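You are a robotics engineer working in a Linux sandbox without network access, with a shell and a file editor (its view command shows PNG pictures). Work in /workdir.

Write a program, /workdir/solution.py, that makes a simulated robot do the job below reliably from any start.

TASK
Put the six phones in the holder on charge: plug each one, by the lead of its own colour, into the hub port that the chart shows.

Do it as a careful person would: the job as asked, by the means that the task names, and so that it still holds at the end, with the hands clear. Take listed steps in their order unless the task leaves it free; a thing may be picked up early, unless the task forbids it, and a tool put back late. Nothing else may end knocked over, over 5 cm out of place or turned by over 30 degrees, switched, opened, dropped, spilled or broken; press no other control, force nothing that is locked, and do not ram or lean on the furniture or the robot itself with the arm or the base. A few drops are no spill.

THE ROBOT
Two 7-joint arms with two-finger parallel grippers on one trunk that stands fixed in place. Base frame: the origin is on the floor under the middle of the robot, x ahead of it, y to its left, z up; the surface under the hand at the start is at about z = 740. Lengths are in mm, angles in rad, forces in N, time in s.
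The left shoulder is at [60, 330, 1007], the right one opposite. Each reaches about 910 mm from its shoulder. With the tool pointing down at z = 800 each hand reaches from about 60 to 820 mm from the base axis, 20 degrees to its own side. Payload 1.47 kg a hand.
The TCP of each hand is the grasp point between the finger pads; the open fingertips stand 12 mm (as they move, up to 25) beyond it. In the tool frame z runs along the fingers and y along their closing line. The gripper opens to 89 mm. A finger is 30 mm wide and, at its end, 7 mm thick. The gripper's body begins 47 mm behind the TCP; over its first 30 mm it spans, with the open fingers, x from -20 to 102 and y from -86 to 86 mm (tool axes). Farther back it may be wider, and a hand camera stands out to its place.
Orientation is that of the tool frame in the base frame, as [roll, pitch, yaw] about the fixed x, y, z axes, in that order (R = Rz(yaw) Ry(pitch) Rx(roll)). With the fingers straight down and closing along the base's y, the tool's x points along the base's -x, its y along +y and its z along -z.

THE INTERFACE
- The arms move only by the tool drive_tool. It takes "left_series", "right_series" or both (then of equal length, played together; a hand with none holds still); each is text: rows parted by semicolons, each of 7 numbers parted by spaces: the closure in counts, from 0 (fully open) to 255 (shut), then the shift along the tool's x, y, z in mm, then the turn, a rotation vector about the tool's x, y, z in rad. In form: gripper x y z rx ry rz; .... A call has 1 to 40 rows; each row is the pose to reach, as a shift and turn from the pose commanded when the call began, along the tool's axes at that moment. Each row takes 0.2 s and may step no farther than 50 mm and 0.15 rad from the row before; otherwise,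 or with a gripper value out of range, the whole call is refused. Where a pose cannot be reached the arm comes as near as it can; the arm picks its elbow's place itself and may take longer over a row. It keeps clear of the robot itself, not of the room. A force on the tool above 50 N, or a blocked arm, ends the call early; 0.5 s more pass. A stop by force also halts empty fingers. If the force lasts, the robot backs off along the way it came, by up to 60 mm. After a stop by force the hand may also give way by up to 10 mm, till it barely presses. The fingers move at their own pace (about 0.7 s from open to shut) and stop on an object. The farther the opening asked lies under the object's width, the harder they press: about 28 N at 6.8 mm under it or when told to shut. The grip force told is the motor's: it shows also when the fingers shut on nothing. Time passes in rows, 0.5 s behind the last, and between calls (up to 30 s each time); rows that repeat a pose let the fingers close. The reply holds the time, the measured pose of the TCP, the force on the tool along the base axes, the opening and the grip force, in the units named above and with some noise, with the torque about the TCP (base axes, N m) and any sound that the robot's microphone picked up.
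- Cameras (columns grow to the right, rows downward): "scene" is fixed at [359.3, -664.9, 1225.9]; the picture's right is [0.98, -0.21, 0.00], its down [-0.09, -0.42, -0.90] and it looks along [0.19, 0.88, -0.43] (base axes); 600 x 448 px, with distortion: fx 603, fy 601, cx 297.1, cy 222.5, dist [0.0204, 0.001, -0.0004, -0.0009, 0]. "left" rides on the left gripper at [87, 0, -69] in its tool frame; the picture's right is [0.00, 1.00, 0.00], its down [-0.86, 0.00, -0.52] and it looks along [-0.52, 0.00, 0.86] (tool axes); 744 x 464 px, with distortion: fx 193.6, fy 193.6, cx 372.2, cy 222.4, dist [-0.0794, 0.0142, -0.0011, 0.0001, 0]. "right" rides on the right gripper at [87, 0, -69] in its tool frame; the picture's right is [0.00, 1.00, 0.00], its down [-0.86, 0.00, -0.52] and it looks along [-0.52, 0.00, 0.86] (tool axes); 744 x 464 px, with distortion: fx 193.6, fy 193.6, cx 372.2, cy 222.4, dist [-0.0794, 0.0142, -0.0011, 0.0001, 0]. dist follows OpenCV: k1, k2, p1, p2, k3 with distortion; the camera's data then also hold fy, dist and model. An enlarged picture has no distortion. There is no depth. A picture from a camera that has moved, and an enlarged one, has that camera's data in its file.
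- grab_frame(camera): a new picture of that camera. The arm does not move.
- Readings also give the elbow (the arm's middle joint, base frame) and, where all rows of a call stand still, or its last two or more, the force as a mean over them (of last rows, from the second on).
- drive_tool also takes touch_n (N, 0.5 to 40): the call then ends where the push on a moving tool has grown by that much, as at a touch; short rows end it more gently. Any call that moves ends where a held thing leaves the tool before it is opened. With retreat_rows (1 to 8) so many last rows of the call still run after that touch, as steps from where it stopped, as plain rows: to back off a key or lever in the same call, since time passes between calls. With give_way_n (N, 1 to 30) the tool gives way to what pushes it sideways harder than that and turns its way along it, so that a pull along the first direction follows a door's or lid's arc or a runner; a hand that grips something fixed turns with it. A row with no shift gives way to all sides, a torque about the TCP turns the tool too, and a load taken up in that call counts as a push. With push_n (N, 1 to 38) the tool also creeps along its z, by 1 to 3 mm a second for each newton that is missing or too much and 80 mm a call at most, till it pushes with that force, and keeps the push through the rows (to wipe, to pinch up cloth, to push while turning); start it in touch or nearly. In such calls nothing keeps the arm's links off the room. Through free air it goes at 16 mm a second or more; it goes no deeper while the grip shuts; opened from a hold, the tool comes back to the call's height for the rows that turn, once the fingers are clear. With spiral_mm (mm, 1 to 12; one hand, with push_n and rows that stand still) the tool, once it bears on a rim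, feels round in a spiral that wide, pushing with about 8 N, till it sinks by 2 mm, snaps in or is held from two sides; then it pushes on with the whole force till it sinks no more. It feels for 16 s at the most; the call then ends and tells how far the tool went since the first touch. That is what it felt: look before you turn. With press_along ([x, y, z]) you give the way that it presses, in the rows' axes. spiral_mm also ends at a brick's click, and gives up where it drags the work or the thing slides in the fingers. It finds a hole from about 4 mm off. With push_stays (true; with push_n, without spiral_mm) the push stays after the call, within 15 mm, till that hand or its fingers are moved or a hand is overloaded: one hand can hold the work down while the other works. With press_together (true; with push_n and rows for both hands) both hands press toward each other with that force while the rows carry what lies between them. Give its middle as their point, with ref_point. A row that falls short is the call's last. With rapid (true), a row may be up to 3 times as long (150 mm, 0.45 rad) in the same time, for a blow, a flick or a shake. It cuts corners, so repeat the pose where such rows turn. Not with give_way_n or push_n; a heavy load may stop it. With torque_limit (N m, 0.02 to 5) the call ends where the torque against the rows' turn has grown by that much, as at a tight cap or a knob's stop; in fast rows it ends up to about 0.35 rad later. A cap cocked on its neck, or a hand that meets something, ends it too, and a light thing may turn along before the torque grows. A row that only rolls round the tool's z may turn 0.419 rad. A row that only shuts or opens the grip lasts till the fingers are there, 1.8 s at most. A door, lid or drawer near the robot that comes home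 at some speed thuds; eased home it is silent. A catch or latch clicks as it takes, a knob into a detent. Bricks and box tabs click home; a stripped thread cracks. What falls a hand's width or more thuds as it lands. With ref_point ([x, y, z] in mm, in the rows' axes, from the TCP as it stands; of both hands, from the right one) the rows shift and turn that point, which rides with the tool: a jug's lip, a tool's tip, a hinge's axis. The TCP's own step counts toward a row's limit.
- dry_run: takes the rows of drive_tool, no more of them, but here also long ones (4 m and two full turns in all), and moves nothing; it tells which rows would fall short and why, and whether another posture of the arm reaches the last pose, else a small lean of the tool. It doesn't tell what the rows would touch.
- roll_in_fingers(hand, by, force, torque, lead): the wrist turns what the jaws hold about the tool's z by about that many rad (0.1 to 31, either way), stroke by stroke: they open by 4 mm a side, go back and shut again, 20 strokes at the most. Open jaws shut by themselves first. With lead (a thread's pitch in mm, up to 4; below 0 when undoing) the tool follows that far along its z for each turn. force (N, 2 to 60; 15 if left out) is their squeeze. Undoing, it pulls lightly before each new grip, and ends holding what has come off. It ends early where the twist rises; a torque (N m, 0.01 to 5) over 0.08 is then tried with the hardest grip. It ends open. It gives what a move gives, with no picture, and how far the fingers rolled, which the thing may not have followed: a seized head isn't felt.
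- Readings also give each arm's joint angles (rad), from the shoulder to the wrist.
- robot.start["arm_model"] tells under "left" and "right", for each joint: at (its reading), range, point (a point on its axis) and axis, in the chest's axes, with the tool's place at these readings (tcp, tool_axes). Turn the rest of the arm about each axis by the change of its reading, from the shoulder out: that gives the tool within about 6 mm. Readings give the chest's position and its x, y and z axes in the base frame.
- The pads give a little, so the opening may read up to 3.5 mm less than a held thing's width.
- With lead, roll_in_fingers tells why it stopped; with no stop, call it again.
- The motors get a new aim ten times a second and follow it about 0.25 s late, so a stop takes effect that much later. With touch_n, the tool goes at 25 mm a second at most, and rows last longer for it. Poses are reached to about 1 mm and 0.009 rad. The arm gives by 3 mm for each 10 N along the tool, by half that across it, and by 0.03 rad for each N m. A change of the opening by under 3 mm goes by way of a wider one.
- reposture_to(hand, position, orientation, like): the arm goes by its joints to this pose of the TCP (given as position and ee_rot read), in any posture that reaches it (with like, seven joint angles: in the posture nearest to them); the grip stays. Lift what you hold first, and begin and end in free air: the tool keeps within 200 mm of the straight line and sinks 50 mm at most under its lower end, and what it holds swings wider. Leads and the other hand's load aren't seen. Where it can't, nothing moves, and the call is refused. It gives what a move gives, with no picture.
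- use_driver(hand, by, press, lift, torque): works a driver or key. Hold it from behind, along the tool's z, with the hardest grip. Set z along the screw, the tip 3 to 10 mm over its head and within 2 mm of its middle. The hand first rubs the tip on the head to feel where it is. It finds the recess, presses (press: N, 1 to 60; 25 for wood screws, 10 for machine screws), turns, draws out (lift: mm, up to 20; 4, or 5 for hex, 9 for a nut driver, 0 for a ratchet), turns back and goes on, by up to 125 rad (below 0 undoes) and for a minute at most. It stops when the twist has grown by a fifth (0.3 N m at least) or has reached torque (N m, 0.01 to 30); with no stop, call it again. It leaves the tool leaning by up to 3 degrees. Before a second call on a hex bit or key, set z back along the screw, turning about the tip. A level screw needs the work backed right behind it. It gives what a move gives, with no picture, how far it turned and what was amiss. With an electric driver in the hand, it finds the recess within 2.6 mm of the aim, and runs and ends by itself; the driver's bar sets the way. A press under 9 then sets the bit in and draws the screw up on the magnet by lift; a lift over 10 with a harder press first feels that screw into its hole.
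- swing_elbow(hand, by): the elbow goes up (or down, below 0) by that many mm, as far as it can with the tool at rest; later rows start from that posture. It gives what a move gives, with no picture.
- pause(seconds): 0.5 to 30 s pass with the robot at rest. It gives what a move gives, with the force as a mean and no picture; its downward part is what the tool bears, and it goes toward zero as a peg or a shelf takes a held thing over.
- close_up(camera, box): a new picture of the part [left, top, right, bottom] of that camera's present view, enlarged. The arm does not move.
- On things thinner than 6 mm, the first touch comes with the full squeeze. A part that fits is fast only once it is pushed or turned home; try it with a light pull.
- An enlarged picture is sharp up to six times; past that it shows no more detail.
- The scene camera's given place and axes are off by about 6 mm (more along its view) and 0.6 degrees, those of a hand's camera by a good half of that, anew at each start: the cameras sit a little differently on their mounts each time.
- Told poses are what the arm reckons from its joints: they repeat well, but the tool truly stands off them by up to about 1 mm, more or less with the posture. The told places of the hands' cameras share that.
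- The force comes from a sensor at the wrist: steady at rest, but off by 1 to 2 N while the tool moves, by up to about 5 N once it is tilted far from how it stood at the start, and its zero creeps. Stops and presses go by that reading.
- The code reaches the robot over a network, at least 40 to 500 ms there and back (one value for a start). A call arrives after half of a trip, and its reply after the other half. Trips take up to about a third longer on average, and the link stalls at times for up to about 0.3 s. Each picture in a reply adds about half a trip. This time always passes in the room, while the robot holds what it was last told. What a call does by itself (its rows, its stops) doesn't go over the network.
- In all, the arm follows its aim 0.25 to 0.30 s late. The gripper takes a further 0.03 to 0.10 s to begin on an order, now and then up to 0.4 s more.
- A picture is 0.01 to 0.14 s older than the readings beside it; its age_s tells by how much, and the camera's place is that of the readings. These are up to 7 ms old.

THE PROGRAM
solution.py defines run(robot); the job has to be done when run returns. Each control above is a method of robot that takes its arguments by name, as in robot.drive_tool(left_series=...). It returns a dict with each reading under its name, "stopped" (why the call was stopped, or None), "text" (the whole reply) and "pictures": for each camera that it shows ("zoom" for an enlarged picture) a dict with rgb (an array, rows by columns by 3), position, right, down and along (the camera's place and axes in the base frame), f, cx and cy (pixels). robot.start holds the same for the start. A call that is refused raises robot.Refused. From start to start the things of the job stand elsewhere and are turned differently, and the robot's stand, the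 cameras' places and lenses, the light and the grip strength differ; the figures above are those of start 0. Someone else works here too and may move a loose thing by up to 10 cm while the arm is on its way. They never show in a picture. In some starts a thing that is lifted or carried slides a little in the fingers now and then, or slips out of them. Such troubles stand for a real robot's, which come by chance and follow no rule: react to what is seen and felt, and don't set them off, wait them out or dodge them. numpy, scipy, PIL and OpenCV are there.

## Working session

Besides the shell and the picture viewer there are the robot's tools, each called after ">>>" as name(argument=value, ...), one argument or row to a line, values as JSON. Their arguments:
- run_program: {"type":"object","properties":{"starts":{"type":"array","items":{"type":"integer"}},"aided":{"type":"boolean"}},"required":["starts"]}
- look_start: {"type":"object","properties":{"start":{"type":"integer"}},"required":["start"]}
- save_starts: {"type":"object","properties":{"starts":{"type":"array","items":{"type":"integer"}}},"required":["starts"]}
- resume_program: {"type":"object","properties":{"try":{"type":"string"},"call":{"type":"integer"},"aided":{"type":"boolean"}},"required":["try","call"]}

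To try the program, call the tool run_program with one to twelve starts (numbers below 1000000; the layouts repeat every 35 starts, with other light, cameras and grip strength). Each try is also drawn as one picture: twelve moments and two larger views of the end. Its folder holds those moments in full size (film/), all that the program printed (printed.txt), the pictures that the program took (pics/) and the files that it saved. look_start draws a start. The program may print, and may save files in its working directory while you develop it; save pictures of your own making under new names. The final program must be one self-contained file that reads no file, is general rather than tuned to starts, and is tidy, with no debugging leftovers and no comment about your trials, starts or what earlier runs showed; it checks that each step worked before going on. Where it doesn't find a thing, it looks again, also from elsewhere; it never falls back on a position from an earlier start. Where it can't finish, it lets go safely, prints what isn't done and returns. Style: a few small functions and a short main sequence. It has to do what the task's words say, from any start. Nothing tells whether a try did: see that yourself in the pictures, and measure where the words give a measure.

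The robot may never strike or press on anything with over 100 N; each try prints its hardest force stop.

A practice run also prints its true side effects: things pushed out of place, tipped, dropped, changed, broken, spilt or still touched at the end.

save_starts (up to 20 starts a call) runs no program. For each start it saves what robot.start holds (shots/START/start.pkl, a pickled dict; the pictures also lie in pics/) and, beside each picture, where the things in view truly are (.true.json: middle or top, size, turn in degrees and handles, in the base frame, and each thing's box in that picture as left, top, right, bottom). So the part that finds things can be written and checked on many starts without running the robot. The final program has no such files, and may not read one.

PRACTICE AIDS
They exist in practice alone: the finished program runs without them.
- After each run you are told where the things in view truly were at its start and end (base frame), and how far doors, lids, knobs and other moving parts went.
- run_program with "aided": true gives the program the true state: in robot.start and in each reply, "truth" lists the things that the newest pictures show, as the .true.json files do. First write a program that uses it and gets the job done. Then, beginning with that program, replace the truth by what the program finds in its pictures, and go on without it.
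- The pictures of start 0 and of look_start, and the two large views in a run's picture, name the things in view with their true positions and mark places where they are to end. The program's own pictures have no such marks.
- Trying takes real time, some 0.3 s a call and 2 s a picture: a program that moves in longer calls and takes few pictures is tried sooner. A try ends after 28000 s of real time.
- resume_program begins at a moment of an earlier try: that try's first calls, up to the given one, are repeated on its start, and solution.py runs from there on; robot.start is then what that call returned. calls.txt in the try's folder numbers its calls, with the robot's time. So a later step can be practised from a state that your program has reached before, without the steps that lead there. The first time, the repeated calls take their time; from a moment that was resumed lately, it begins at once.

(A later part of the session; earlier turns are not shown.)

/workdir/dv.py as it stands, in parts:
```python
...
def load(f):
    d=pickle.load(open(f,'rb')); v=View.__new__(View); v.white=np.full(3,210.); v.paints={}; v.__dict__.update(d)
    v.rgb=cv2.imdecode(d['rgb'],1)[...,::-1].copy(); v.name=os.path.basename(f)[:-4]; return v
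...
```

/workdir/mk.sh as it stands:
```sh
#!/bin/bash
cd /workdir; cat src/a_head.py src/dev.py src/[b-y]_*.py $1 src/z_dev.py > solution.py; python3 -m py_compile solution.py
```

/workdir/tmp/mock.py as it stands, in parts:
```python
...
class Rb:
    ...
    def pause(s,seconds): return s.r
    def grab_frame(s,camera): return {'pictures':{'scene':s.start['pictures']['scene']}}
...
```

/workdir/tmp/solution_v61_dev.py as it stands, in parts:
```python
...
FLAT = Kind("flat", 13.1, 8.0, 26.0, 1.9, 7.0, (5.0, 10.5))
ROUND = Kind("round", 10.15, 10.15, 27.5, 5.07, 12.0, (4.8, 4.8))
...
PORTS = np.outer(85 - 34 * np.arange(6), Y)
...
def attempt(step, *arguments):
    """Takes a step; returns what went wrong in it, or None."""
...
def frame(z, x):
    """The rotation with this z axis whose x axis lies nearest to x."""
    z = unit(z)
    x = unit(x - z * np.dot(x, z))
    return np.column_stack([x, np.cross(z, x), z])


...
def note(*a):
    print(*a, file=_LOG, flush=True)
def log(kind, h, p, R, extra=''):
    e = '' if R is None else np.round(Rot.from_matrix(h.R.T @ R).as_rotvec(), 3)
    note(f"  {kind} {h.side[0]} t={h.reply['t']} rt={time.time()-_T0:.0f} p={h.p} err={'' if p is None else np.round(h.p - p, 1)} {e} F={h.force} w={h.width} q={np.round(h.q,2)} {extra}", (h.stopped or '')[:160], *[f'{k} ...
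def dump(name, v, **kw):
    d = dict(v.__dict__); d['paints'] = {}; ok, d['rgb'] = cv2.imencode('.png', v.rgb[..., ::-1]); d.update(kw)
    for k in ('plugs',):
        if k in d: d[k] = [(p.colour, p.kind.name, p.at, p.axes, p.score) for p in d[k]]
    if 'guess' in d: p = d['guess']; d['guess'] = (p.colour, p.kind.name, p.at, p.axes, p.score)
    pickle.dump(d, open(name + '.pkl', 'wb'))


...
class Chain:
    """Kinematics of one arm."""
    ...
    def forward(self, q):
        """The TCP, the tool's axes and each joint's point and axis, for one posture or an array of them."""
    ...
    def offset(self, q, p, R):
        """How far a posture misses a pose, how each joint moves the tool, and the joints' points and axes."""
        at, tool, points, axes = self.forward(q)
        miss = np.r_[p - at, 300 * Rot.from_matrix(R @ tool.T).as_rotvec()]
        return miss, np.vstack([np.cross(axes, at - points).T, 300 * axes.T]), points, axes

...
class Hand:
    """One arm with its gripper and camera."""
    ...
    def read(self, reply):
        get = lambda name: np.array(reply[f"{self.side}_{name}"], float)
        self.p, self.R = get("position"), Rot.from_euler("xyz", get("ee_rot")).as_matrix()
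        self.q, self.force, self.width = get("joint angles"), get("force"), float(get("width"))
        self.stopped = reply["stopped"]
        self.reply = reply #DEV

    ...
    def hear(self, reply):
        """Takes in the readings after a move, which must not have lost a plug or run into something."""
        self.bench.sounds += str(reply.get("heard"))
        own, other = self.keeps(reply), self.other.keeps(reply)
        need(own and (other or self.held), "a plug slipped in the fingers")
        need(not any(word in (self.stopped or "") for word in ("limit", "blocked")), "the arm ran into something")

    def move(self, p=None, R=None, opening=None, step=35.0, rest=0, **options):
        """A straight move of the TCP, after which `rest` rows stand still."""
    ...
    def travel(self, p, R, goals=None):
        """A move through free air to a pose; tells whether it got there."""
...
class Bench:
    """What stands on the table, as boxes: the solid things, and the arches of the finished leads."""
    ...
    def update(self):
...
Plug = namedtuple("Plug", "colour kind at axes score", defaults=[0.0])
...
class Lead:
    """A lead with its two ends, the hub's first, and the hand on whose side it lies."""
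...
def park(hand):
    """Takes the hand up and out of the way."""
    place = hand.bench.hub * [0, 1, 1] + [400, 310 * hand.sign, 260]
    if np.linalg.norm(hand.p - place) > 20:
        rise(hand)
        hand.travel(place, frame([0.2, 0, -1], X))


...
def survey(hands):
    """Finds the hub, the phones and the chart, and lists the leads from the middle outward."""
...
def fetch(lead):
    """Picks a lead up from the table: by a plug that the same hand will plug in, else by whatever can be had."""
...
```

View /workdir/tmp/a.png

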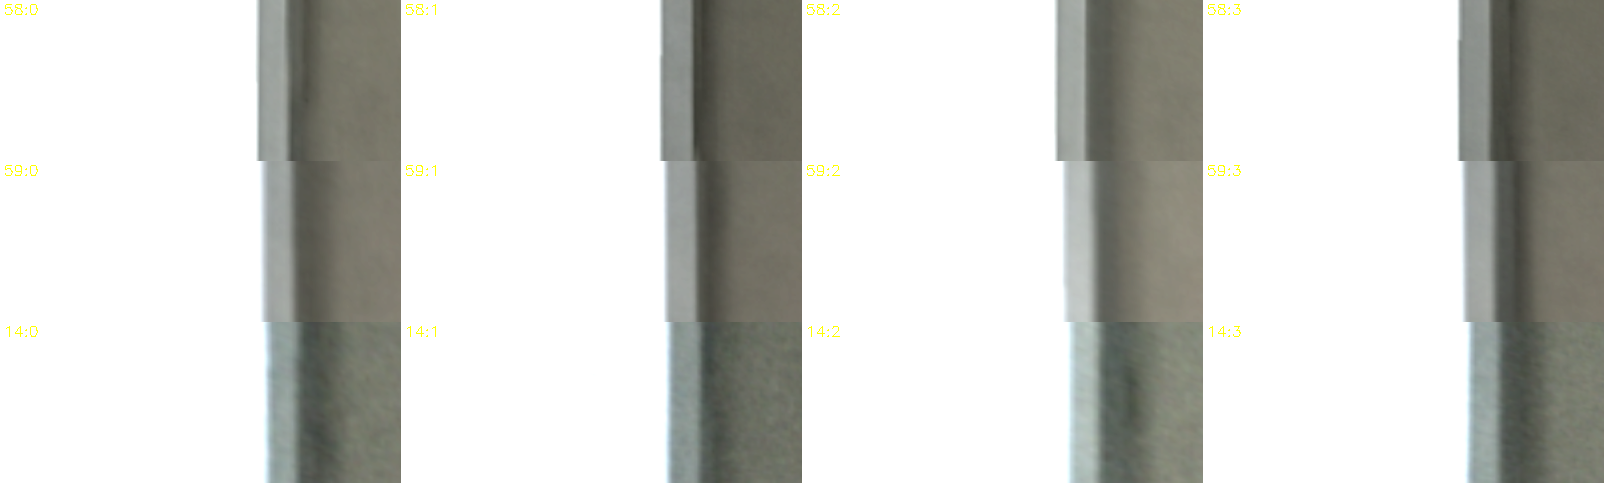

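```bash
cd /workdir; export PYTHONPATH=$PYTHONPATH:/workdir:/workdir/tmp; cat > tmp/probe.py <<'E'
def run(robot):
    b = Bench()
    L, Rr = hands = [Hand(robot, side, b) for side in ("left", "right")]
    L.other, Rr.other = Rr, L
    b.hub=np.array([543.92,29.24,774.55])
    b.leads=[Lead(L if y>0 else Rr,c,b.hub+PORTS[n-1],b.hub+[161,y,z],k) for c,k,y,z,n in (('yellow',FLAT,-37,100,3),('green',FLAT,37,100,4),('white',ROUND,-111,84,6),('blue',ROUND,111,84,1),('purple',FLAT,-185,100,5),('red',FLAT,185,100,2))]
    for l in b.leads[:5]:
        for e in l.ends: e.done=True
    b.update()
    park(Rr)
    q=np.array([-1.57,-0.63,1.38,2.27,0.91,1.02,2.02])
    L.travel(*L.chain.forward(q)[:2],[q])
    L.move(opening=13,rest=1)
    class W:
        Refused=robot.Refused
        def __getattr__(s,n):
            def call(**k):
                note('CALL',n,{a:np.round(v,2) if not isinstance(v,str) else v[:60] for a,v in k.items()})
                r=getattr(robot,n)(**k); note(r['text'][:900]); return r
            return call
    L.robot=W()
    L.keeps=lambda r:(L.read(r),True)[1]
    L.held=Plug('red',FLAT,np.array([-10,0,15.]),frame(-Z,-X))
    attempt(hang,L)
    L.held=None
    L.hear(L.robot.pause(seconds=1.0))
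E
./mk.sh tmp/probe.py
```

```text
(no output)
```

>>> run_program(
  starts=[58],
)

```text
start 58: the program ran to its end; ended at 29 s after 9 calls; force stops 0; side effects: none; picture: runs/025_start58/film.png
truly, at the start (base frame, mm): red charging lead middle [434.0, 397.0, 741.0]; red wide plug middle [550.0, 364.0, 744.0], turned -115.0 degrees; red small plug middle [534.0, 331.0, 744.0], turned -115.0 degrees; blue charging lead middle [508.0, 289.0, 742.0]; blue wide plug middle [624.0, 328.0, 744.0], turned -94.0 degrees; blue small plug middle [625.0, 292.0, 745.0], turned -94.0 degrees; green charging lead middle [493.0, 194.0, 742.0]; green wide plug middle [611.0, 213.0, 744.0], turned -90.0 degrees; green small plug middle [611.0, 177.0, 744.0], turned -90.0 degrees; yellow charging lead middle [486.0, -100.0, 742.0]; yellow wide plug middle [608.0, -105.0, 744.0], turned -116.0 degrees; yellow small plug middle [591.0, -137.0, 744.0], turned -116.0 degrees; white charging lead middle [393.0, -140.0, 741.0]; white wide plug middle [504.0, -187.0, 744.0], turned -122.0 degrees; white small plug middle [487.0, -220.0, 745.0], turned -122.0 degrees; purple charging lead middle [441.0, -273.0, 742.0]
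truly, at the end (base frame, mm): red charging lead middle [434.0, 397.0, 741.0]; red wide plug middle [550.0, 364.0, 744.0], turned -115.0 degrees; red small plug middle [534.0, 331.0, 744.0], turned -115.0 degrees; blue charging lead middle [508.0, 289.0, 742.0]; blue wide plug middle [624.0, 328.0, 744.0], turned -94.0 degrees; blue small plug middle [625.0, 292.0, 745.0], turned -94.0 degrees; green charging lead middle [493.0, 194.0, 742.0]; green wide plug middle [611.0, 213.0, 744.0], turned -90.0 degrees; green small plug middle [611.0, 177.0, 744.0], turned -90.0 degrees; yellow charging lead middle [486.0, -100.0, 742.0]; yellow wide plug middle [608.0, -105.0, 744.0], turned -116.0 degrees; yellow small plug middle [591.0, -137.0, 744.0], turned -116.0 degrees; white charging lead middle [393.0, -140.0, 741.0]; white wide plug middle [504.0, -187.0, 744.0], turned -122.0 degrees; white small plug middle [487.0, -220.0, 745.0], turned -122.0 degrees; purple charging lead middle [441.0, -273.0, 742.0]
```

```bash
cd /workdir; ./mk.sh; grep -v "^right\|^chest\|^left_force\|^left_wrist\|^left_width\|^left_grip" runs/025_start58/log.txt | cut -c1-330 | head -60
```

```text
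  repo r t=4.0 rt=3 p=[ 400.2 -280.6 1034.1] err=[ 0.2  0.2 -0.5] [ 0.  0. -0.] F=[-0.2  0.2 -0.1] w=88.7 q=[ 0.16 -0.63  0.    2.46 -0.04  1.12  0.18] [ 0. -0. -0. -0. -0.  0. -0.] 
  repo l t=9.0 rt=6 p=[496.8 309.7 956.7] err=[-0.2  0.1  0.2] [ 0. -0. -0.] F=[-0.2 -0.1  0.2] w=88.7 q=[-1.08 -0.37  0.98  2.31  0.58  0.98  0.37] [-0.07 -0.04  0.06 -0.01  0.04  0.02 -0.03] 
  repo l t=11.7 rt=8 p=[522.6 334.4 919.8] err=[-0.2  0.2 -0.1] [ 0. -0.  0.] F=[ 0.3 -0.6  0.2] w=88.7 q=[-1.56 -0.61  1.38  2.27  0.89  1.    2.03] [-0.01 -0.02  0.   -0.    0.02  0.02 -0.01] 
  move l t=13.2 rt=9 p=[522.5 334.4 919.8] err=  F=[ 0.3 -0.8  0.1] w=12.5 q=[-1.56 -0.61  1.38  2.28  0.89  1.    2.03] {} 
CALL reposture_to {'hand': 'left', 'position': array([519.17, 333.74, 950.87]), 'like': array([-1.34, -0.61,  1.25,  2.31,  0.66,  0.88,  1.15]), 'orientation': array([ 2.9 , -0.09,  1.62])}
t: 15.6
left_position: [518.9, 334.0, 950.9]
left_ee_rot: [2.899, -0.087, 1.627]
left_joint angles: [-1.347, -0.625, 1.25, 2.309, 0.681, 0.892, 1.131]
left_elbow: [74.0, 164.9, 1254.0]
  repo l t=15.6 rt=11 p=[518.9 334.  950.9] err=[-0.3  0.3  0. ] [0. 0. 0.] F=[ 0.6 -0.7  0.1] w=12.5 q=[-1.35 -0.62  1.25  2.31  0.68  0.89  1.13] [ 0.01  0.02 -0.    0.   -0.02 -0.01  0.02] 
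CALL reposture_to {'hand': 'left', 'position': array([ 522.5 ,  334.4 , 1079.55]), 'like': array([-0.23, -0.49,  0.25,  2.42, -0.16,  0.59, -2.69]), 'orientation': array([-3.14,  0.64, -2.83])}
t: 20.6
left_position: [522.7, 334.2, 1080.0]
left_ee_rot: [3.14, 0.644, -2.824]
left_joint angles: [-0.176, -0.483, 0.209, 2.421, -0.208, 0.597, -2.648]
left_elbow: [-26.8, 303.1, 1290.0]
  repo l t=20.6 rt=15 p=[ 522.7  334.2 1080. ] err=[ 0.2 -0.2  0.5] [0. 0. 0.] F=[ 2.2 -0.4 -0.4] w=12.5 q=[-0.18 -0.48  0.21  2.42 -0.21  0.6  -2.65] [-0.05 -0.01  0.04  0.    0.05 -0.01 -0.04] 
CALL drive_tool {'left_series': '218 -8.2846 0.0370 -11.0509 0.0003 0.0000 0.0003; 218 -16.56'}
t: 23.8
left_position: [522.5, 334.9, 1258.9]
left_ee_rot: [3.14, 0.642, -2.833]
left_joint angles: [-0.143, -0.422, 0.169, 1.866, -0.152, 1.087, -2.77]
left_elbow: [-11.2, 310.8, 1294.9]
left joints allow a turn about the tool's z of: [0.349, -6.283]
  move l t=23.8 rt=17 p=[ 522.5  334.9 1258.9] err=[ 0.   0.5 -0.6] [-0. -0. -0.] F=[ 2.5  0.5 -0.7] w=12.5 q=[-0.14 -0.42  0.17  1.87 -0.15  1.09 -2.77] {} 
CALL drive_tool {'left_series': '218 1.5073 -9.6230 -1.2047 -0.0001 -0.0001 -0.0003; 218 3.01'}
t: 27.0
left_position: [536.6, 207.7, 1260.4]
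left_ee_rot: [3.14, 0.644, -2.833]
left_joint angles: [-0.141, -0.293, 0.449, 1.703, -0.26, 1.18, -2.471]
left_elbow: [24.0, 301.9, 1301.2]
left joints allow a turn about the tool's z of: [0.524, -6.283]
  move l t=27.0 rt=19 p=[ 536.6  207.7 1260.4] err=[-0.1 -0.4  0.9] [-0.  0. -0.] F=[ 2.2  0.  -0.8] w=12.5 q=[-0.14 -0.29  0.45  1.7  -0.26  1.18 -2.47] {} 
CALL pause {'seconds': np.float64(1.0)}
t: 28.5
left_position: [536.5, 207.8, 1260.3]
left_ee_rot: [3.14, 0.644, -2.833]
left_mean force: [2.16, -0.2, -0.64]
left_joint angles: [-0.141, -0.293, 0.449, 1.705, -0.258, 1.18, -2.473]
left_elbow: [24.0, 301.9, 1301.2]
END cpu 2 real 21
```

```bash
cd /workdir; cat > tmp/probe.py <<'E'
def run(robot):
    note(robot.start['text'])
    note(robot.pause(seconds=0.5)['text'])
    robot.grab_frame(camera='scene'); robot.grab_frame(camera='left'); robot.grab_frame(camera='right')
E
./mk.sh tmp/probe.py
```

```text
(no output)
```

>>> resume_program(
  try="023_start58",
  call=416,
)

```text
start 58: the program ran to its end; ended at 626 s after 4 calls; force stops 0; side effects: ch red lead b is still touched; picture: runs/026_start58/film.png
truly, at the start (base frame, mm): red charging lead middle [434.0, 397.0, 741.0]; red wide plug middle [550.0, 364.0, 744.0], turned -115.0 degrees; red small plug middle [534.0, 331.0, 744.0], turned -115.0 degrees; blue charging lead middle [508.0, 289.0, 742.0]; blue wide plug middle [624.0, 328.0, 744.0], turned -94.0 degrees; blue small plug middle [625.0, 292.0, 745.0], turned -94.0 degrees; green charging lead middle [493.0, 194.0, 742.0]; green wide plug middle [611.0, 213.0, 744.0], turned -90.0 degrees; green small plug middle [611.0, 177.0, 744.0], turned -90.0 degrees; yellow charging lead middle [486.0, -100.0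, 742.0]; yellow wide plug middle [608.0, -105.0, 744.0], turned -116.0 degrees; yellow small plug middle [591.0, -137.0, 744.0], turned -116.0 degrees; white charging lead middle [393.0, -140.0, 741.0]; white wide plug middle [504.0, -187.0, 744.0], turned -122.0 degrees; white small plug middle [487.0, -220.0, 745.0], turned -122.0 degrees; purple charging lead middle [441.0, -273.0, 742.0]
truly, at the end (base frame, mm): red charging lead middle [629.0, 325.0, 909.0]; red wide plug middle [579.0, 343.0, 759.0], turned 154.0 degrees; red small plug middle [504.0, 331.0, 1010.0], turned 88.0 degrees; blue charging lead middle [659.0, 81.0, 888.0]; blue wide plug middle [544.0, 115.0, 788.0], turned 89.0 degrees; blue small plug middle [705.0, 141.0, 869.0], turned 89.0 degrees; green charging lead middle [672.0, 3.0, 861.0]; green wide plug middle [544.0, 14.0, 788.0], turned 89.0 degrees; green small plug middle [705.0, 67.0, 888.0], turned 90.0 degrees; yellow charging lead middle [644.0, 7.0, 855.0]; yellow wide plug middle [544.0, 47.0, 788.0], turned 90.0 degrees; yellow small plug middle [705.0, -7.0, 888.0], turned 90.0 degrees; white charging lead middle [649.0, -75.0, 844.0]; white wide plug middle [544.0, -55.0, 788.0], turned 89.0 degrees; white small plug middle [705.0, -81.0, 869.0], turned 86.0 degrees; purple charging lead middle [636.0, -98.0, 856.0]
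```

```bash
cd /workdir; ./mk.sh; ls runs | tail -2; cut -c1-400 runs/026_start58/log.txt | head -50
```

```text
025_start58
026_start58
t: 625.0
left_position: [514.4, 334.4, 1034.3]
left_ee_rot: [2.988, 0.175, -0.065]
left_force: [-0.7, 0.1, -0.1]
left_wrist_torque: [-0.03, -0.1, 0.0]
left_width: 13.3
left_grip_force: 28.0
left_joint angles: [-1.061, 0.147, 1.054, 1.735, 0.016, 1.518, -0.054]
left_elbow: [133.0, 367.1, 1293.1]
right_position: [400.5, -281.2, 1034.0]
right_ee_rot: [-3.142, -0.199, 0.0]
right_force: [0.0, 0.0, -0.7]
right_wrist_torque: [-0.01, -0.05, 0.0]
right_width: 49.9
right_grip_force: 0.0
right_joint angles: [0.161, -0.628, 0.003, 2.461, -0.035, 1.114, 0.176]
right_elbow: [-67.9, -350.1, 1275.0]
the left forearm leant on something, up to 50 N
chest position: [0.1, -0.8, 1007.0]
chest axes: [[1.0, -0.0001, -0.0001], [0.0001, 1.0, 0.0008], [0.0001, -0.0008, 1.0]]
hardest press of base, trunk or arm so far: 34 N
stops so far: 1
stopped (left hand): the arm was blocked (forearm on something outside); the commanded pose is now the measured one
t: 626.1
left_position: [514.4, 334.3, 1035.4]
left_ee_rot: [2.992, 0.175, -0.066]
left_force: [-0.8, 0.2, -0.1]
left_mean force: [-0.65, 0.27, -0.29]
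left_wrist_torque: [-0.04, -0.12, 0.0]
left_width: 13.3
left_grip_force: 27.9
left_joint angles: [-1.059, 0.147, 1.054, 1.733, 0.012, 1.52, -0.052]
left_elbow: [133.0, 367.1, 1293.1]
right_position: [400.1, -280.8, 1034.2]
right_ee_rot: [-3.142, -0.199, 0.0]
right_force: [0.2, 0.1, -0.4]
right_mean force: [0.13, 0.01, -0.43]
right_wrist_torque: [-0.04, 0.0, -0.01]
right_width: 49.9
right_grip_force: 0.1
right_joint angles: [0.161, -0.628, 0.005, 2.461, -0.035, 1.114, 0.176]
right_elbow: [-67.9, -350.1, 1275.0]
the left forearm leant on something, up to 21 N
chest position: [-0.1, -0.6, 1007.0]
chest axes: [[1.0, 0.0, 0.0002], [0.0, 1.0, 0.0005], [-0.0002, -0.0005, 1.0]]
hardest press of base, trunk or arm so far: 34 N
stops so far: 1
END cpu 1 real 780
```

```bash
cd /workdir; export PYTHONPATH=$PYTHONPATH:/workdir:/workdir/tmp; cat > tmp/probe.py <<'E'
def run(robot):
    b = Bench()
    L, Rr = hands = [Hand(robot, side, b) for side in ("left", "right")]
    L.other, Rr.other = Rr, L
    survey(hands)
    for l in b.leads:
        if l.colour != 'red':
            for e in l.ends: e.done=True
        else: lead=l
    b.update()
    park(L); park(Rr)
    fetch(lead)
    class W:
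        Refused=robot.Refused
        def __getattr__(s,n):
            def call(**k):
                note('CALL',n,{a:np.round(v,3).tolist() if not isinstance(v,str) else v[:60] for a,v in k.items()})
                r=getattr(robot,n)(**k); note(r['text'][:900]); return r
            return call
    L.robot=W()
    attempt(hang,L)
    L.hear(L.robot.pause(seconds=1.0))
E
./mk.sh tmp/probe.py
```

```text
(no output)
```

>>> run_program(
  starts=[58],
)

```text
start 58: the program ran to its end; ended at 105 s after 62 calls; force stops 0; side effects: ch red lead b is still touched; picture: runs/027_start58/film.png
truly, at the start (base frame, mm): red charging lead middle [434.0, 397.0, 741.0]; red wide plug middle [550.0, 364.0, 744.0], turned -115.0 degrees; red small plug middle [534.0, 331.0, 744.0], turned -115.0 degrees; blue charging lead middle [508.0, 289.0, 742.0]; blue wide plug middle [624.0, 328.0, 744.0], turned -94.0 degrees; blue small plug middle [625.0, 292.0, 745.0], turned -94.0 degrees; green charging lead middle [493.0, 194.0, 742.0]; green wide plug middle [611.0, 213.0, 744.0], turned -90.0 degrees; green small plug middle [611.0, 177.0, 744.0], turned -90.0 degrees; yellow charging lead middle [486.0, -100.0, 742.0]; yellow wide plug middle [608.0, -105.0, 744.0], turned -116.0 degrees; yellow small plug middle [591.0, -137.0, 744.0], turned -116.0 degrees; white charging lead middle [393.0, -140.0, 741.0]; white wide plug middle [504.0, -187.0, 744.0], turned -122.0 degrees; white small plug middle [487.0, -220.0, 745.0], turned -122.0 degrees; purple charging lead middle [441.0, -273.0, 742.0]
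truly, at the end (base frame, mm): red charging lead middle [513.0, 201.0, 1046.0]; red wide plug middle [507.0, 225.0, 829.0], turned 105.0 degrees; red small plug middle [555.0, 214.0, 1242.0], turned -71.0 degrees; blue charging lead middle [508.0, 289.0, 742.0]; blue wide plug middle [624.0, 328.0, 744.0], turned -94.0 degrees; blue small plug middle [625.0, 292.0, 745.0], turned -94.0 degrees; green charging lead middle [493.0, 194.0, 742.0]; green wide plug middle [611.0, 213.0, 744.0], turned -90.0 degrees; green small plug middle [611.0, 177.0, 744.0], turned -90.0 degrees; yellow charging lead middle [486.0, -100.0, 742.0]; yellow wide plug middle [608.0, -105.0, 744.0], turned -116.0 degrees; yellow small plug middle [591.0, -137.0, 744.0], turned -116.0 degrees; white charging lead middle [393.0, -140.0, 741.0]; white wide plug middle [504.0, -187.0, 744.0], turned -122.0 degrees; white small plug middle [487.0, -220.0, 745.0], turned -122.0 degrees; purple charging lead middle [441.0, -273.0, 742.0]
```

```bash
cd /workdir; ./mk.sh; grep -A200 "^width" runs/027_start58/log.txt | grep -v "^right\|^chest\|^left_force\|^left_wrist\|^left_width\|^left_grip"  | cut -c1-330 | head -30; tail -5 runs/027_start58/calls.txt
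```

```text
width 13.3
  move l t=86.2 rt=86 p=[526.3 334.7 918.9] err=[ 0.3  0.4 -0.1]  F=[ 0.7 -0.8  0.1] w=13.3 q=[ 1.67  0.36 -1.78  2.29  0.65  0.84  2.19] {} 
CALL reposture_to {'hand': 'left', 'position': [546.975, 320.091, 919.759], 'like': [1.347, 0.22, -1.417, 2.158, 0.433, 0.886, 1.36], 'orientation': [3.041, 0.12, 1.676]}
t: 88.8
left_position: [546.8, 320.3, 919.9]
left_ee_rot: [3.039, 0.12, 1.678]
left_joint angles: [1.34, 0.201, -1.407, 2.161, 0.41, 0.876, 1.377]
left_elbow: [126.0, 276.9, 1291.8]
  repo l t=88.8 rt=91 p=[546.8 320.3 919.9] err=[-0.2  0.2  0.1] [0. 0. 0.] F=[ 0.5 -0.3 -0.5] w=13.3 q=[ 1.34  0.2  -1.41  2.16  0.41  0.88  1.38] [ 0.01  0.02 -0.01 -0.    0.02  0.01 -0.02] 
CALL reposture_to {'hand': 'left', 'position': [573.484, 294.689, 935.703], 'like': [0.638, 0.163, -0.542, 1.982, -0.069, 0.967, -0.254], 'orientation': [-2.991, -0.011, -0.397]}
t: 91.5
left_position: [573.7, 294.5, 935.5]
left_ee_rot: [-2.993, -0.016, -0.394]
left_joint angles: [0.672, 0.164, -0.578, 1.984, -0.059, 0.962, -0.258]
left_elbow: [149.1, 296.1, 1288.9]
  repo l t=91.5 rt=96 p=[573.7 294.5 935.5] err=[ 0.2 -0.2 -0.2] [ 0. -0.  0.] F=[ 0.9 -0.1  0. ] w=13.3 q=[ 0.67  0.16 -0.58  1.98 -0.06  0.96 -0.26] [-0.03 -0.    0.04 -0.   -0.01  0.    0.  ] 
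CALL reposture_to {'hand': 'left', 'position': [529.685, 176.068, 957.412], 'like': [0.255, 0.055, 0.191, 2.041, -0.383, 1.029, -1.064], 'orientation': [-2.993, 0.284, -1.684]}
t: 93.2
left_position: [529.8, 175.6, 957.2]
left_ee_rot: [-2.993, 0.283, -1.681]
left_joint angles: [0.314, 0.054, 0.131, 2.04, -0.377, 1.028, -1.063]
left_elbow: [123.0, 302.0, 1297.1]
  repo l t=93.2 rt=101 p=[529.8 175.6 957.2] err=[ 0.1 -0.5 -0.2] [ 0. -0.  0.] F=[ 1.4 -0.5  0. ] w=13.3 q=[ 0.31  0.05  0.13  2.04 -0.38  1.03 -1.06] [-0.06  0.    0.06  0.   -0.01  0.   -0.  ] 
CALL reposture_to {'hand': 'left', 'position': [509.213, 201.331, 1015.105], 'like': [-0.109, -0.241, 0.519, 2.238, -0.394, 0.897, -1.875], 'orientation': [-3.14, 0.494, -2.502]}
t: 94.8
left_position: [509.4, 201.3, 1014.8]
left_ee_rot: [-3.14, 0.493, -2.503]
left_joint angles: [-0.079, -0.237, 0.49, 2.238, -0.401, 0.899, -1.871]
left_elbow: [38.1, 303.0, 1303.0]
  repo l t=94.8 rt=105 p=[ 509.4  201.3 1014.8] err=[ 0.2 -0.  -0.3] [-0. -0. -0.] F=[ 1.8 -0.3 -0.6] w=13.3 q=[-0.08 -0.24  0.49  2.24 -0.4   0.9  -1.87] [-0.03 -0.    0.03 -0.    0.01 -0.   -0.  ] 
58 94.8 s reposture_to
59 96.7 s reposture_to
60 99.9 s drive_tool
61 103.2 s drive_tool
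62 104.8 s pause
```

```bash
cd /workdir; export PYTHONPATH=$PYTHONPATH:/workdir:/workdir/tmp; python3 -c "
from dv import *
st=pickle.load(open('/workdir/shots/23/start.pkl','rb')); ch=Chain(st,'left')
a=np.array([-1.35,-0.62,1.25,2.31,0.68,0.89,1.14]); b=np.array([-1.061, 0.147, 1.054, 1.735, 0.016, 1.518, -0.054])
for s in np.arange(0,3.1,0.25):
    q=a+s*(b-a); p,R,pts,ax=ch.forward(q); print(s,q,p.round(),Rot.from_matrix(R).as_euler('xyz'),pts[3].round())
print(np.array(st['arm_model']['left']['range']))
"; grep -h -B1 -A1 "REFUSED" runs/023_start58/log.txt | head -5 | cut -c1-250
```

```text
0.0 [-1.35 -0.62  1.25  2.31  0.68  0.89  1.14] [519. 335. 950.] [ 2.9  -0.08  1.64] [  74.  166. 1255.]
0.25 [-1.28 -0.43  1.2   2.17  0.51  1.05  0.84] [522. 298. 980.] [ 3.   -0.03  1.17] [  77.  216. 1282.]
0.5 [-1.21 -0.24  1.15  2.02  0.35  1.2   0.54] [ 519.  288. 1008.] [3.04 0.04 0.73] [  88.  268. 1297.]
0.75 [-1.13 -0.04  1.1   1.88  0.18  1.36  0.24] [ 516.  302. 1028.] [3.03 0.11 0.32] [ 107.  320. 1301.]
1.0 [-1.06  0.15  1.05  1.74  0.02  1.52 -0.05] [ 514.  335. 1034.] [ 2.99  0.18 -0.07] [ 133.  368. 1293.]
1.25 [-0.99  0.34  1.01  1.59 -0.15  1.68 -0.35] [ 514.  379. 1023.] [ 2.9   0.23 -0.42] [ 165.  409. 1274.]
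1.5 [-0.92  0.53  0.96  1.45 -0.32  1.83 -0.65] [512. 428. 997.] [ 2.77  0.28 -0.76] [ 200.  442. 1245.]
1.75 [-0.84  0.72  0.91  1.3  -0.48  1.99 -0.95] [505. 475. 958.] [ 2.58  0.28 -1.08] [ 236.  465. 1206.]
2.0 [-0.77  0.91  0.86  1.16 -0.65  2.15 -1.25] [491. 517. 914.] [ 2.36  0.22 -1.36] [ 269.  478. 1159.]
2.25 [-0.7   1.11  0.81  1.02 -0.81  2.3  -1.55] [470. 550. 870.] [ 2.12  0.09 -1.58] [ 297.  480. 1106.]
2.5 [-0.63  1.3   0.76  0.87 -0.98  2.46 -1.84] [444. 571. 832.] [ 1.87 -0.09 -1.7 ] [ 318.  472. 1049.]
2.75 [-0.56  1.49  0.71  0.73 -1.15  2.62 -2.14] [417. 579. 805.] [ 1.61 -0.27 -1.7 ] [329. 457. 991.]
3.0 [-0.48  1.68  0.66  0.59 -1.31  2.77 -2.44] [393. 573. 788.] [ 1.32 -0.42 -1.58] [329. 435. 934.]
[[-3.05  3.05]
 [-2.02  2.06]
 [-3.05  3.05]
 [-0.05  3.16]
 [-3.05  3.05]
 [-1.66  3.11]
 [-3.05  3.05]]
  repo l t=187.4 rt=270 p=[616.2 185.6 968.7] err=[0.2 0.1 0.1] [-0. -0. -0.] F=[ 2.6 -0.2 -1.4] w=13.3 q=[-0.1   0.37  0.79  2.    1.63 -0.76 -0.21] [ 0. -0. -0.  0.  0.  0.  0.] 
REFUSED 3 left [-0.1   0.37  0.79  2.    1.63 -0.76 -0.21] [-0.14  0.15  0.69  2.25  1.18 -0.41 -0.69] [ 0.15 -0.63  0.01  2.46 -0.03  1.11  0.17]
  repo l t=188.5 rt=272 p=[627.8 178.7 987.9] err=[-0.3  0.4 -0.2] [-0.01  0.    0.  ] F=[ 2.4  0.  -1. ] w=13.3 q=[-0.09  0.25  0.7   2.12  1.41 -0.58 -0.46] [-0.03  0.01  0.03  0.   -0.01 -0.01  0.01] 
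  repo l t=189.6 rt=274 p=[621.2 171.  991.9] err=[-0.6  0.4 -0.3] [-0.  0. -0.] F=[ 2.3  0.  -1.1] w=13.3 q=[-0.12  0.14  0.67  2.25  1.19 -0.41 -0.7 ] [-0.02  0.    0.01  0.   -0.01 -0.    0.01] 
REFUSED 3 left [-0.12  0.14  0.67  2.25  1.19 -0.41 -0.7 ] [-0.17 -0.03  0.58  2.32  0.65 -0.03 -1.18] [ 0.15 -0.63  0.01  2.46 -0.03  1.11  0.17]
```

```bash
cd /workdir; export PYTHONPATH=$PYTHONPATH:/workdir:/workdir/tmp; cat > tmp/rp.py <<'E'
from dv import *
import re
rows=[]; ref=[]
for f in sorted(glob.glob('runs/02[0-3]_*/log.txt')):
    last={}; pt=0; prev=''
    for l in open(f):
        m=re.match(r'\s+(move|repo) (\w) t=(\S+) rt=(\d+) .*? w=(\S+) q=\[(.*?)\] (\[(.*?)\])?',l)
        if l.startswith('REFUSED'):
            a=[np.array(x.split(),float) for x in re.findall(r'\[(.*?)\]',l)]; ref.append((f.split('/')[1],l.split()[1],l.split()[2],a[0],a[1],last.get(l.split()[2][0],(0,0))[1]))
        if not m: prev='x'; continue
        q=np.array(m[6].split(),float); t=float(m[3])
        if m[1]=='repo' and m[2] in last:
            d=np.array(m[8].split(),float)
            rows.append((f.split('/')[1],t,m[2],t-pt,np.abs(q-last[m[2]][0]).max(),np.abs(d).max(),prev=='repo'+m[2],float(m[5]),last[m[2]][0],q,d))
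        last[m[2]]=q,float(m[5]); pt=t; prev=m[1]+m[2]
print(len(rows),len(ref))
A=np.array([r[3:7] for r in rows],float)
for lo in np.arange(0,6,0.5):
    s=A[(A[:,1]>=lo)&(A[:,1]<lo+.5)&(A[:,3]>0)]
    if len(s): print(lo,len(s),np.percentile(s[:,0]-s[:,1],[0,10,50,90,99,100]))
print('mismatch')
for r in sorted(rows,key=lambda r:-r[5])[:14]: print(r[0],r[1],r[2],round(r[3],1),r[7],r[8],r[9],r[10])
print('slow')
for r in sorted([r for r in rows if r[6]],key=lambda r:-(r[3]-r[4]))[:12]: print(r[0],r[1],r[2],round(r[3],1),round(r[4],1),r[7],r[8],r[9])
pickle.dump((rows,ref),open('tmp/rp.pkl','wb'))
E
python3 tmp/rp.py
```

```text
5773 405
0.0 864 [0.73 0.83 0.94 1.17 2.05 2.44]
0.5 956 [0.73 0.87 1.   1.33 1.91 2.76]
1.0 566 [0.84 0.94 1.07 1.52 1.96 2.32]
1.5 60 [0.91 0.99 1.1  1.27 1.5  1.69]
2.0 61 [0.95 1.04 1.21 1.87 2.09 2.1 ]
2.5 9 [1.06 1.08 1.2  1.4  1.44 1.44]
3.0 28 [1.25 1.43 1.68 2.33 2.69 2.76]
3.5 2 [1.76 1.77 1.81 1.85 1.86 1.86]
4.0 6 [1.65 1.65 1.71 1.88 1.97 1.98]
4.5 1 [1.77 1.77 1.77 1.77 1.77 1.77]
mismatch
021_start41 681.7 l 1.1 12.9 [ 0.78 -0.21 -0.33  1.65 -0.52  1.24 -2.35] [ 0.73 -0.21 -0.29  1.67 -0.52  1.22 -2.34] [-0.91 -0.02  0.77  0.4   0.14 -0.44  0.02]
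023_start59 470.8 l 2.3 9.7 [ 0.22 -0.21 -0.02  2.59  0.06 -0.19 -1.22] [-0.    0.54  0.52  2.45  0.49 -1.33 -0.33] [ 0.47 -0.07 -0.51  0.03  0.    0.1   0.24]
020_start7 676.7 r 4.6 29.5 [ 0.58 -0.04 -0.14  2.29 -0.35  0.55  0.71] [ 0.62 -0.02 -0.16  2.49  0.63 -0.    0.79] [-0.4   0.    0.41 -0.    0.03  0.   -0.03]
023_start56 254.8 l 2.0 49.6 [ 0.77  0.12 -0.56  2.   -1.87 -0.01 -0.1 ] [ 0.96 -0.03 -0.39  1.96 -1.31  0.86 -0.42] [-0.41  0.    0.4   0.    0.01 -0.01 -0.  ]
023_start63 458.9 l 1.5 10.1 [ 0.53  0.12 -0.19  2.21 -1.6   0.51 -1.14] [ 0.64 -0.01 -0.07  2.22 -1.22  0.95 -1.57] [-0.38 -0.    0.37  0.    0.   -0.01  0.01]
020_start1 94.7 r 1.3 2.4 [ 0.18  0.1   0.38  1.9  -0.62  0.89 -2.2 ] [ 0.18  0.    0.37  1.92 -0.62  0.85 -2.02] [ 0.36 -0.   -0.37  0.    0.   -0.   -0.  ]
023_start52 10.8 l 2.0 88.8 [ 1.16 -0.11 -0.65  2.58  1.5   0.05 -1.96] [ 1.33  0.03 -0.41  2.47  2.16 -0.51 -1.38] [ 0.35  0.01 -0.37 -0.01  0.03  0.01 -0.04]
021_start46 645.8 r 5.5 29.6 [ 0.41 -0.04  0.03  2.28 -0.33  0.55  0.69] [ 0.41 -0.   -0.02  2.47  0.68 -0.02  0.7 ] [-0.36  0.    0.36 -0.   -0.   -0.    0.  ]
023_start56 573.9 r 3.0 10.0 [-0.4  -0.26  0.72  2.07 -0.26  0.74 -2.39] [-0.25  0.03  0.64  2.31  0.26 -0.12 -1.32] [ 0.36 -0.   -0.36 -0.    0.03  0.   -0.02]
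020_start1 229.1 l 4.2 29.6 [-0.25 -0.15  0.56  2.39 -0.11  0.49  0.41] [-0.2   0.02  0.61  2.16 -0.31  0.92  0.19] [ 0.32  0.   -0.32 -0.    0.   -0.    0.  ]
023_start63 546.8 r 4.3 29.5 [ 0.4  -0.04  0.03  2.28 -0.32  0.56  0.69] [ 0.37  0.04  0.04  2.43  0.76 -0.04  0.61] [-0.32 -0.    0.31  0.01 -0.09 -0.01  0.08]
022_start11 94.2 l 1.3 16.1 [ 0.48  0.08 -0.13  2.17 -1.59  0.34 -1.15] [ 0.59 -0.02 -0.01  2.22 -1.21  0.85 -1.54] [-0.29  0.    0.29 -0.    0.01 -0.   -0.  ]
023_start63 803.8 l 4.4 29.5 [-0.26 -0.14  0.58  2.38 -0.12  0.49  0.42] [-0.22 -0.01  0.66  2.26 -0.12  0.58  0.79] [ 0.29  0.   -0.29 -0.01 -0.01  0.01  0.01]
022_start11 588.8 l 4.4 29.4 [-0.26 -0.15  0.57  2.39 -0.1   0.49  0.41] [-0.22 -0.01  0.67  2.22 -0.18  0.7   0.79] [ 0.28  0.   -0.28 -0.   -0.    0.   -0.  ]
slow
021_start62 53.4 r 6.1 3.3 88.8 [ 1.1   0.37 -0.06  2.21 -1.79  0.94  2.56] [ 0.82  0.39  0.02  1.84 -0.65  0.92 -0.78]
020_start3 509.3 l 3.7 0.9 13.1 [ 0.18  0.05  0.28  2.24  0.28 -0.06 -1.25] [ 0.76  0.63 -0.06  2.04  0.85 -1.   -0.34]
023_start60 51.8 r 5.8 3.3 88.8 [ 1.19  0.32 -0.03  2.3  -1.71  1.02  2.57] [ 0.86  0.28  0.03  1.97 -0.64  0.91 -0.73]
020_start9 25.4 l 2.8 0.4 88.9 [-0.14  0.52  0.95  1.73  1.98 -0.86 -1.8 ] [-0.5   0.37  1.03  1.89  2.12 -0.66 -2.02]
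023_start52 47.7 r 5.7 3.3 88.8 [ 1.2   0.32 -0.04  2.3  -1.72  1.02  2.58] [ 0.88  0.29  0.02  1.97 -0.63  0.92 -0.73]
020_start9 53.6 r 2.6 0.2 88.9 [ 0.78  0.32 -0.13  1.86 -0.7   0.55  1.2 ] [ 0.57  0.14 -0.08  2.11 -0.75  0.41  1.12]
023_start60 31.9 l 2.7 0.4 88.8 [-0.13  0.52  0.94  1.73  1.98 -0.86 -1.79] [-0.49  0.37  1.03  1.89  2.13 -0.66 -2.02]
023_start60 22.3 l 3.5 1.2 88.8 [ 1.2   0.54 -0.04  2.7   1.14 -1.2   0.1 ] [ 0.02  0.6   0.91  1.79  2.19 -1.18  0.86]
021_start48 48.7 r 5.6 3.3 88.8 [ 1.19  0.31 -0.03  2.3  -1.72  1.02  2.58] [ 0.87  0.28  0.03  1.98 -0.64  0.91 -0.72]
021_start65 50.4 r 2.6 0.3 88.9 [ 0.82  0.55 -0.16  1.54 -0.56  0.63  1.09] [ 0.64  0.35 -0.12  1.84 -0.65  0.48  1.06]
023_start60 63.5 r 2.5 0.2 88.8 [ 0.78  0.33 -0.12  1.85 -0.71  0.55  1.2 ] [ 0.55  0.15 -0.07  2.1  -0.76  0.41  1.12]
023_start60 17.1 l 3.2 1.0 88.8 [ 1.66 -0.01 -0.74  2.5   2.14 -0.52 -1.36] [ 1.37  0.39 -0.18  2.62  1.47 -0.93 -0.4 ]
```

```bash
cd /workdir; export PYTHONPATH=$PYTHONPATH:/workdir:/workdir/tmp; cat > tmp/ik58.py <<'E'
from dv import *
st=pickle.load(open('/workdir/shots/23/start.pkl','rb')); ch=Chain(st,'left')
a=np.array([-1.35,-0.62,1.25,2.31,0.68,0.89,1.14]); b=np.array([-1.061, 0.147, 1.054, 1.735, 0.016, 1.518, -0.054])
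like=np.array([-0.23,-0.49,0.25,2.42,-0.16,0.59,-2.69]); p,R=ch.forward(like)[:2]
rng=np.random.default_rng(0); S=[]
for i in range(1500):
    q=rng.uniform(ch.range[:,0],ch.range[:,1])
    for _ in range(60):
        miss,J,_,_=ch.offset(q,p,R); s=np.linalg.solve(J.T@J+100*np.eye(7),J.T@miss); q=q+s*min(1,0.5/abs(s).max())
        if np.linalg.norm(miss)<0.5: break
    q=(q+np.pi)%(2*np.pi)-np.pi
    if np.linalg.norm(miss)<1 and (q>[-3.05,-2.02,-3.05,-0.05,-3.05,-1.66,-3.05]).all() and (q<[3.05,2.06,3.05,3.16,3.05,3.11,3.05]).all(): S.append(q)
S=np.array(S); print(len(S),'elbow',S[:,3].min(),S[:,3].max())
c=((S-a)@(b-a))/np.linalg.norm(S-a,axis=1)/np.linalg.norm(b-a)
for i in np.argsort(-c)[:6]: print(round(c[i],2),S[i])
print('mid of line',ch.forward((a+like)/2)[0])
E
python3 tmp/ik58.py
```

```text
968 elbow 1.7952677496731235 2.4222919335061874
0.87 [-1.    1.75  2.47  2.31 -1.88  2.26 -1.97]
0.87 [-1.04  1.72  2.45  2.31 -1.84  2.22 -1.95]
0.87 [-1.04  1.72  2.45  2.31 -1.84  2.22 -1.95]
0.87 [-1.05  1.71  2.44  2.31 -1.84  2.21 -1.95]
0.87 [-0.97  1.77  2.49  2.31 -1.91  2.29 -1.98]
0.87 [-1.07  1.69  2.43  2.31 -1.82  2.18 -1.95]
mid of line [ 515.87  338.96 1047.24]
```

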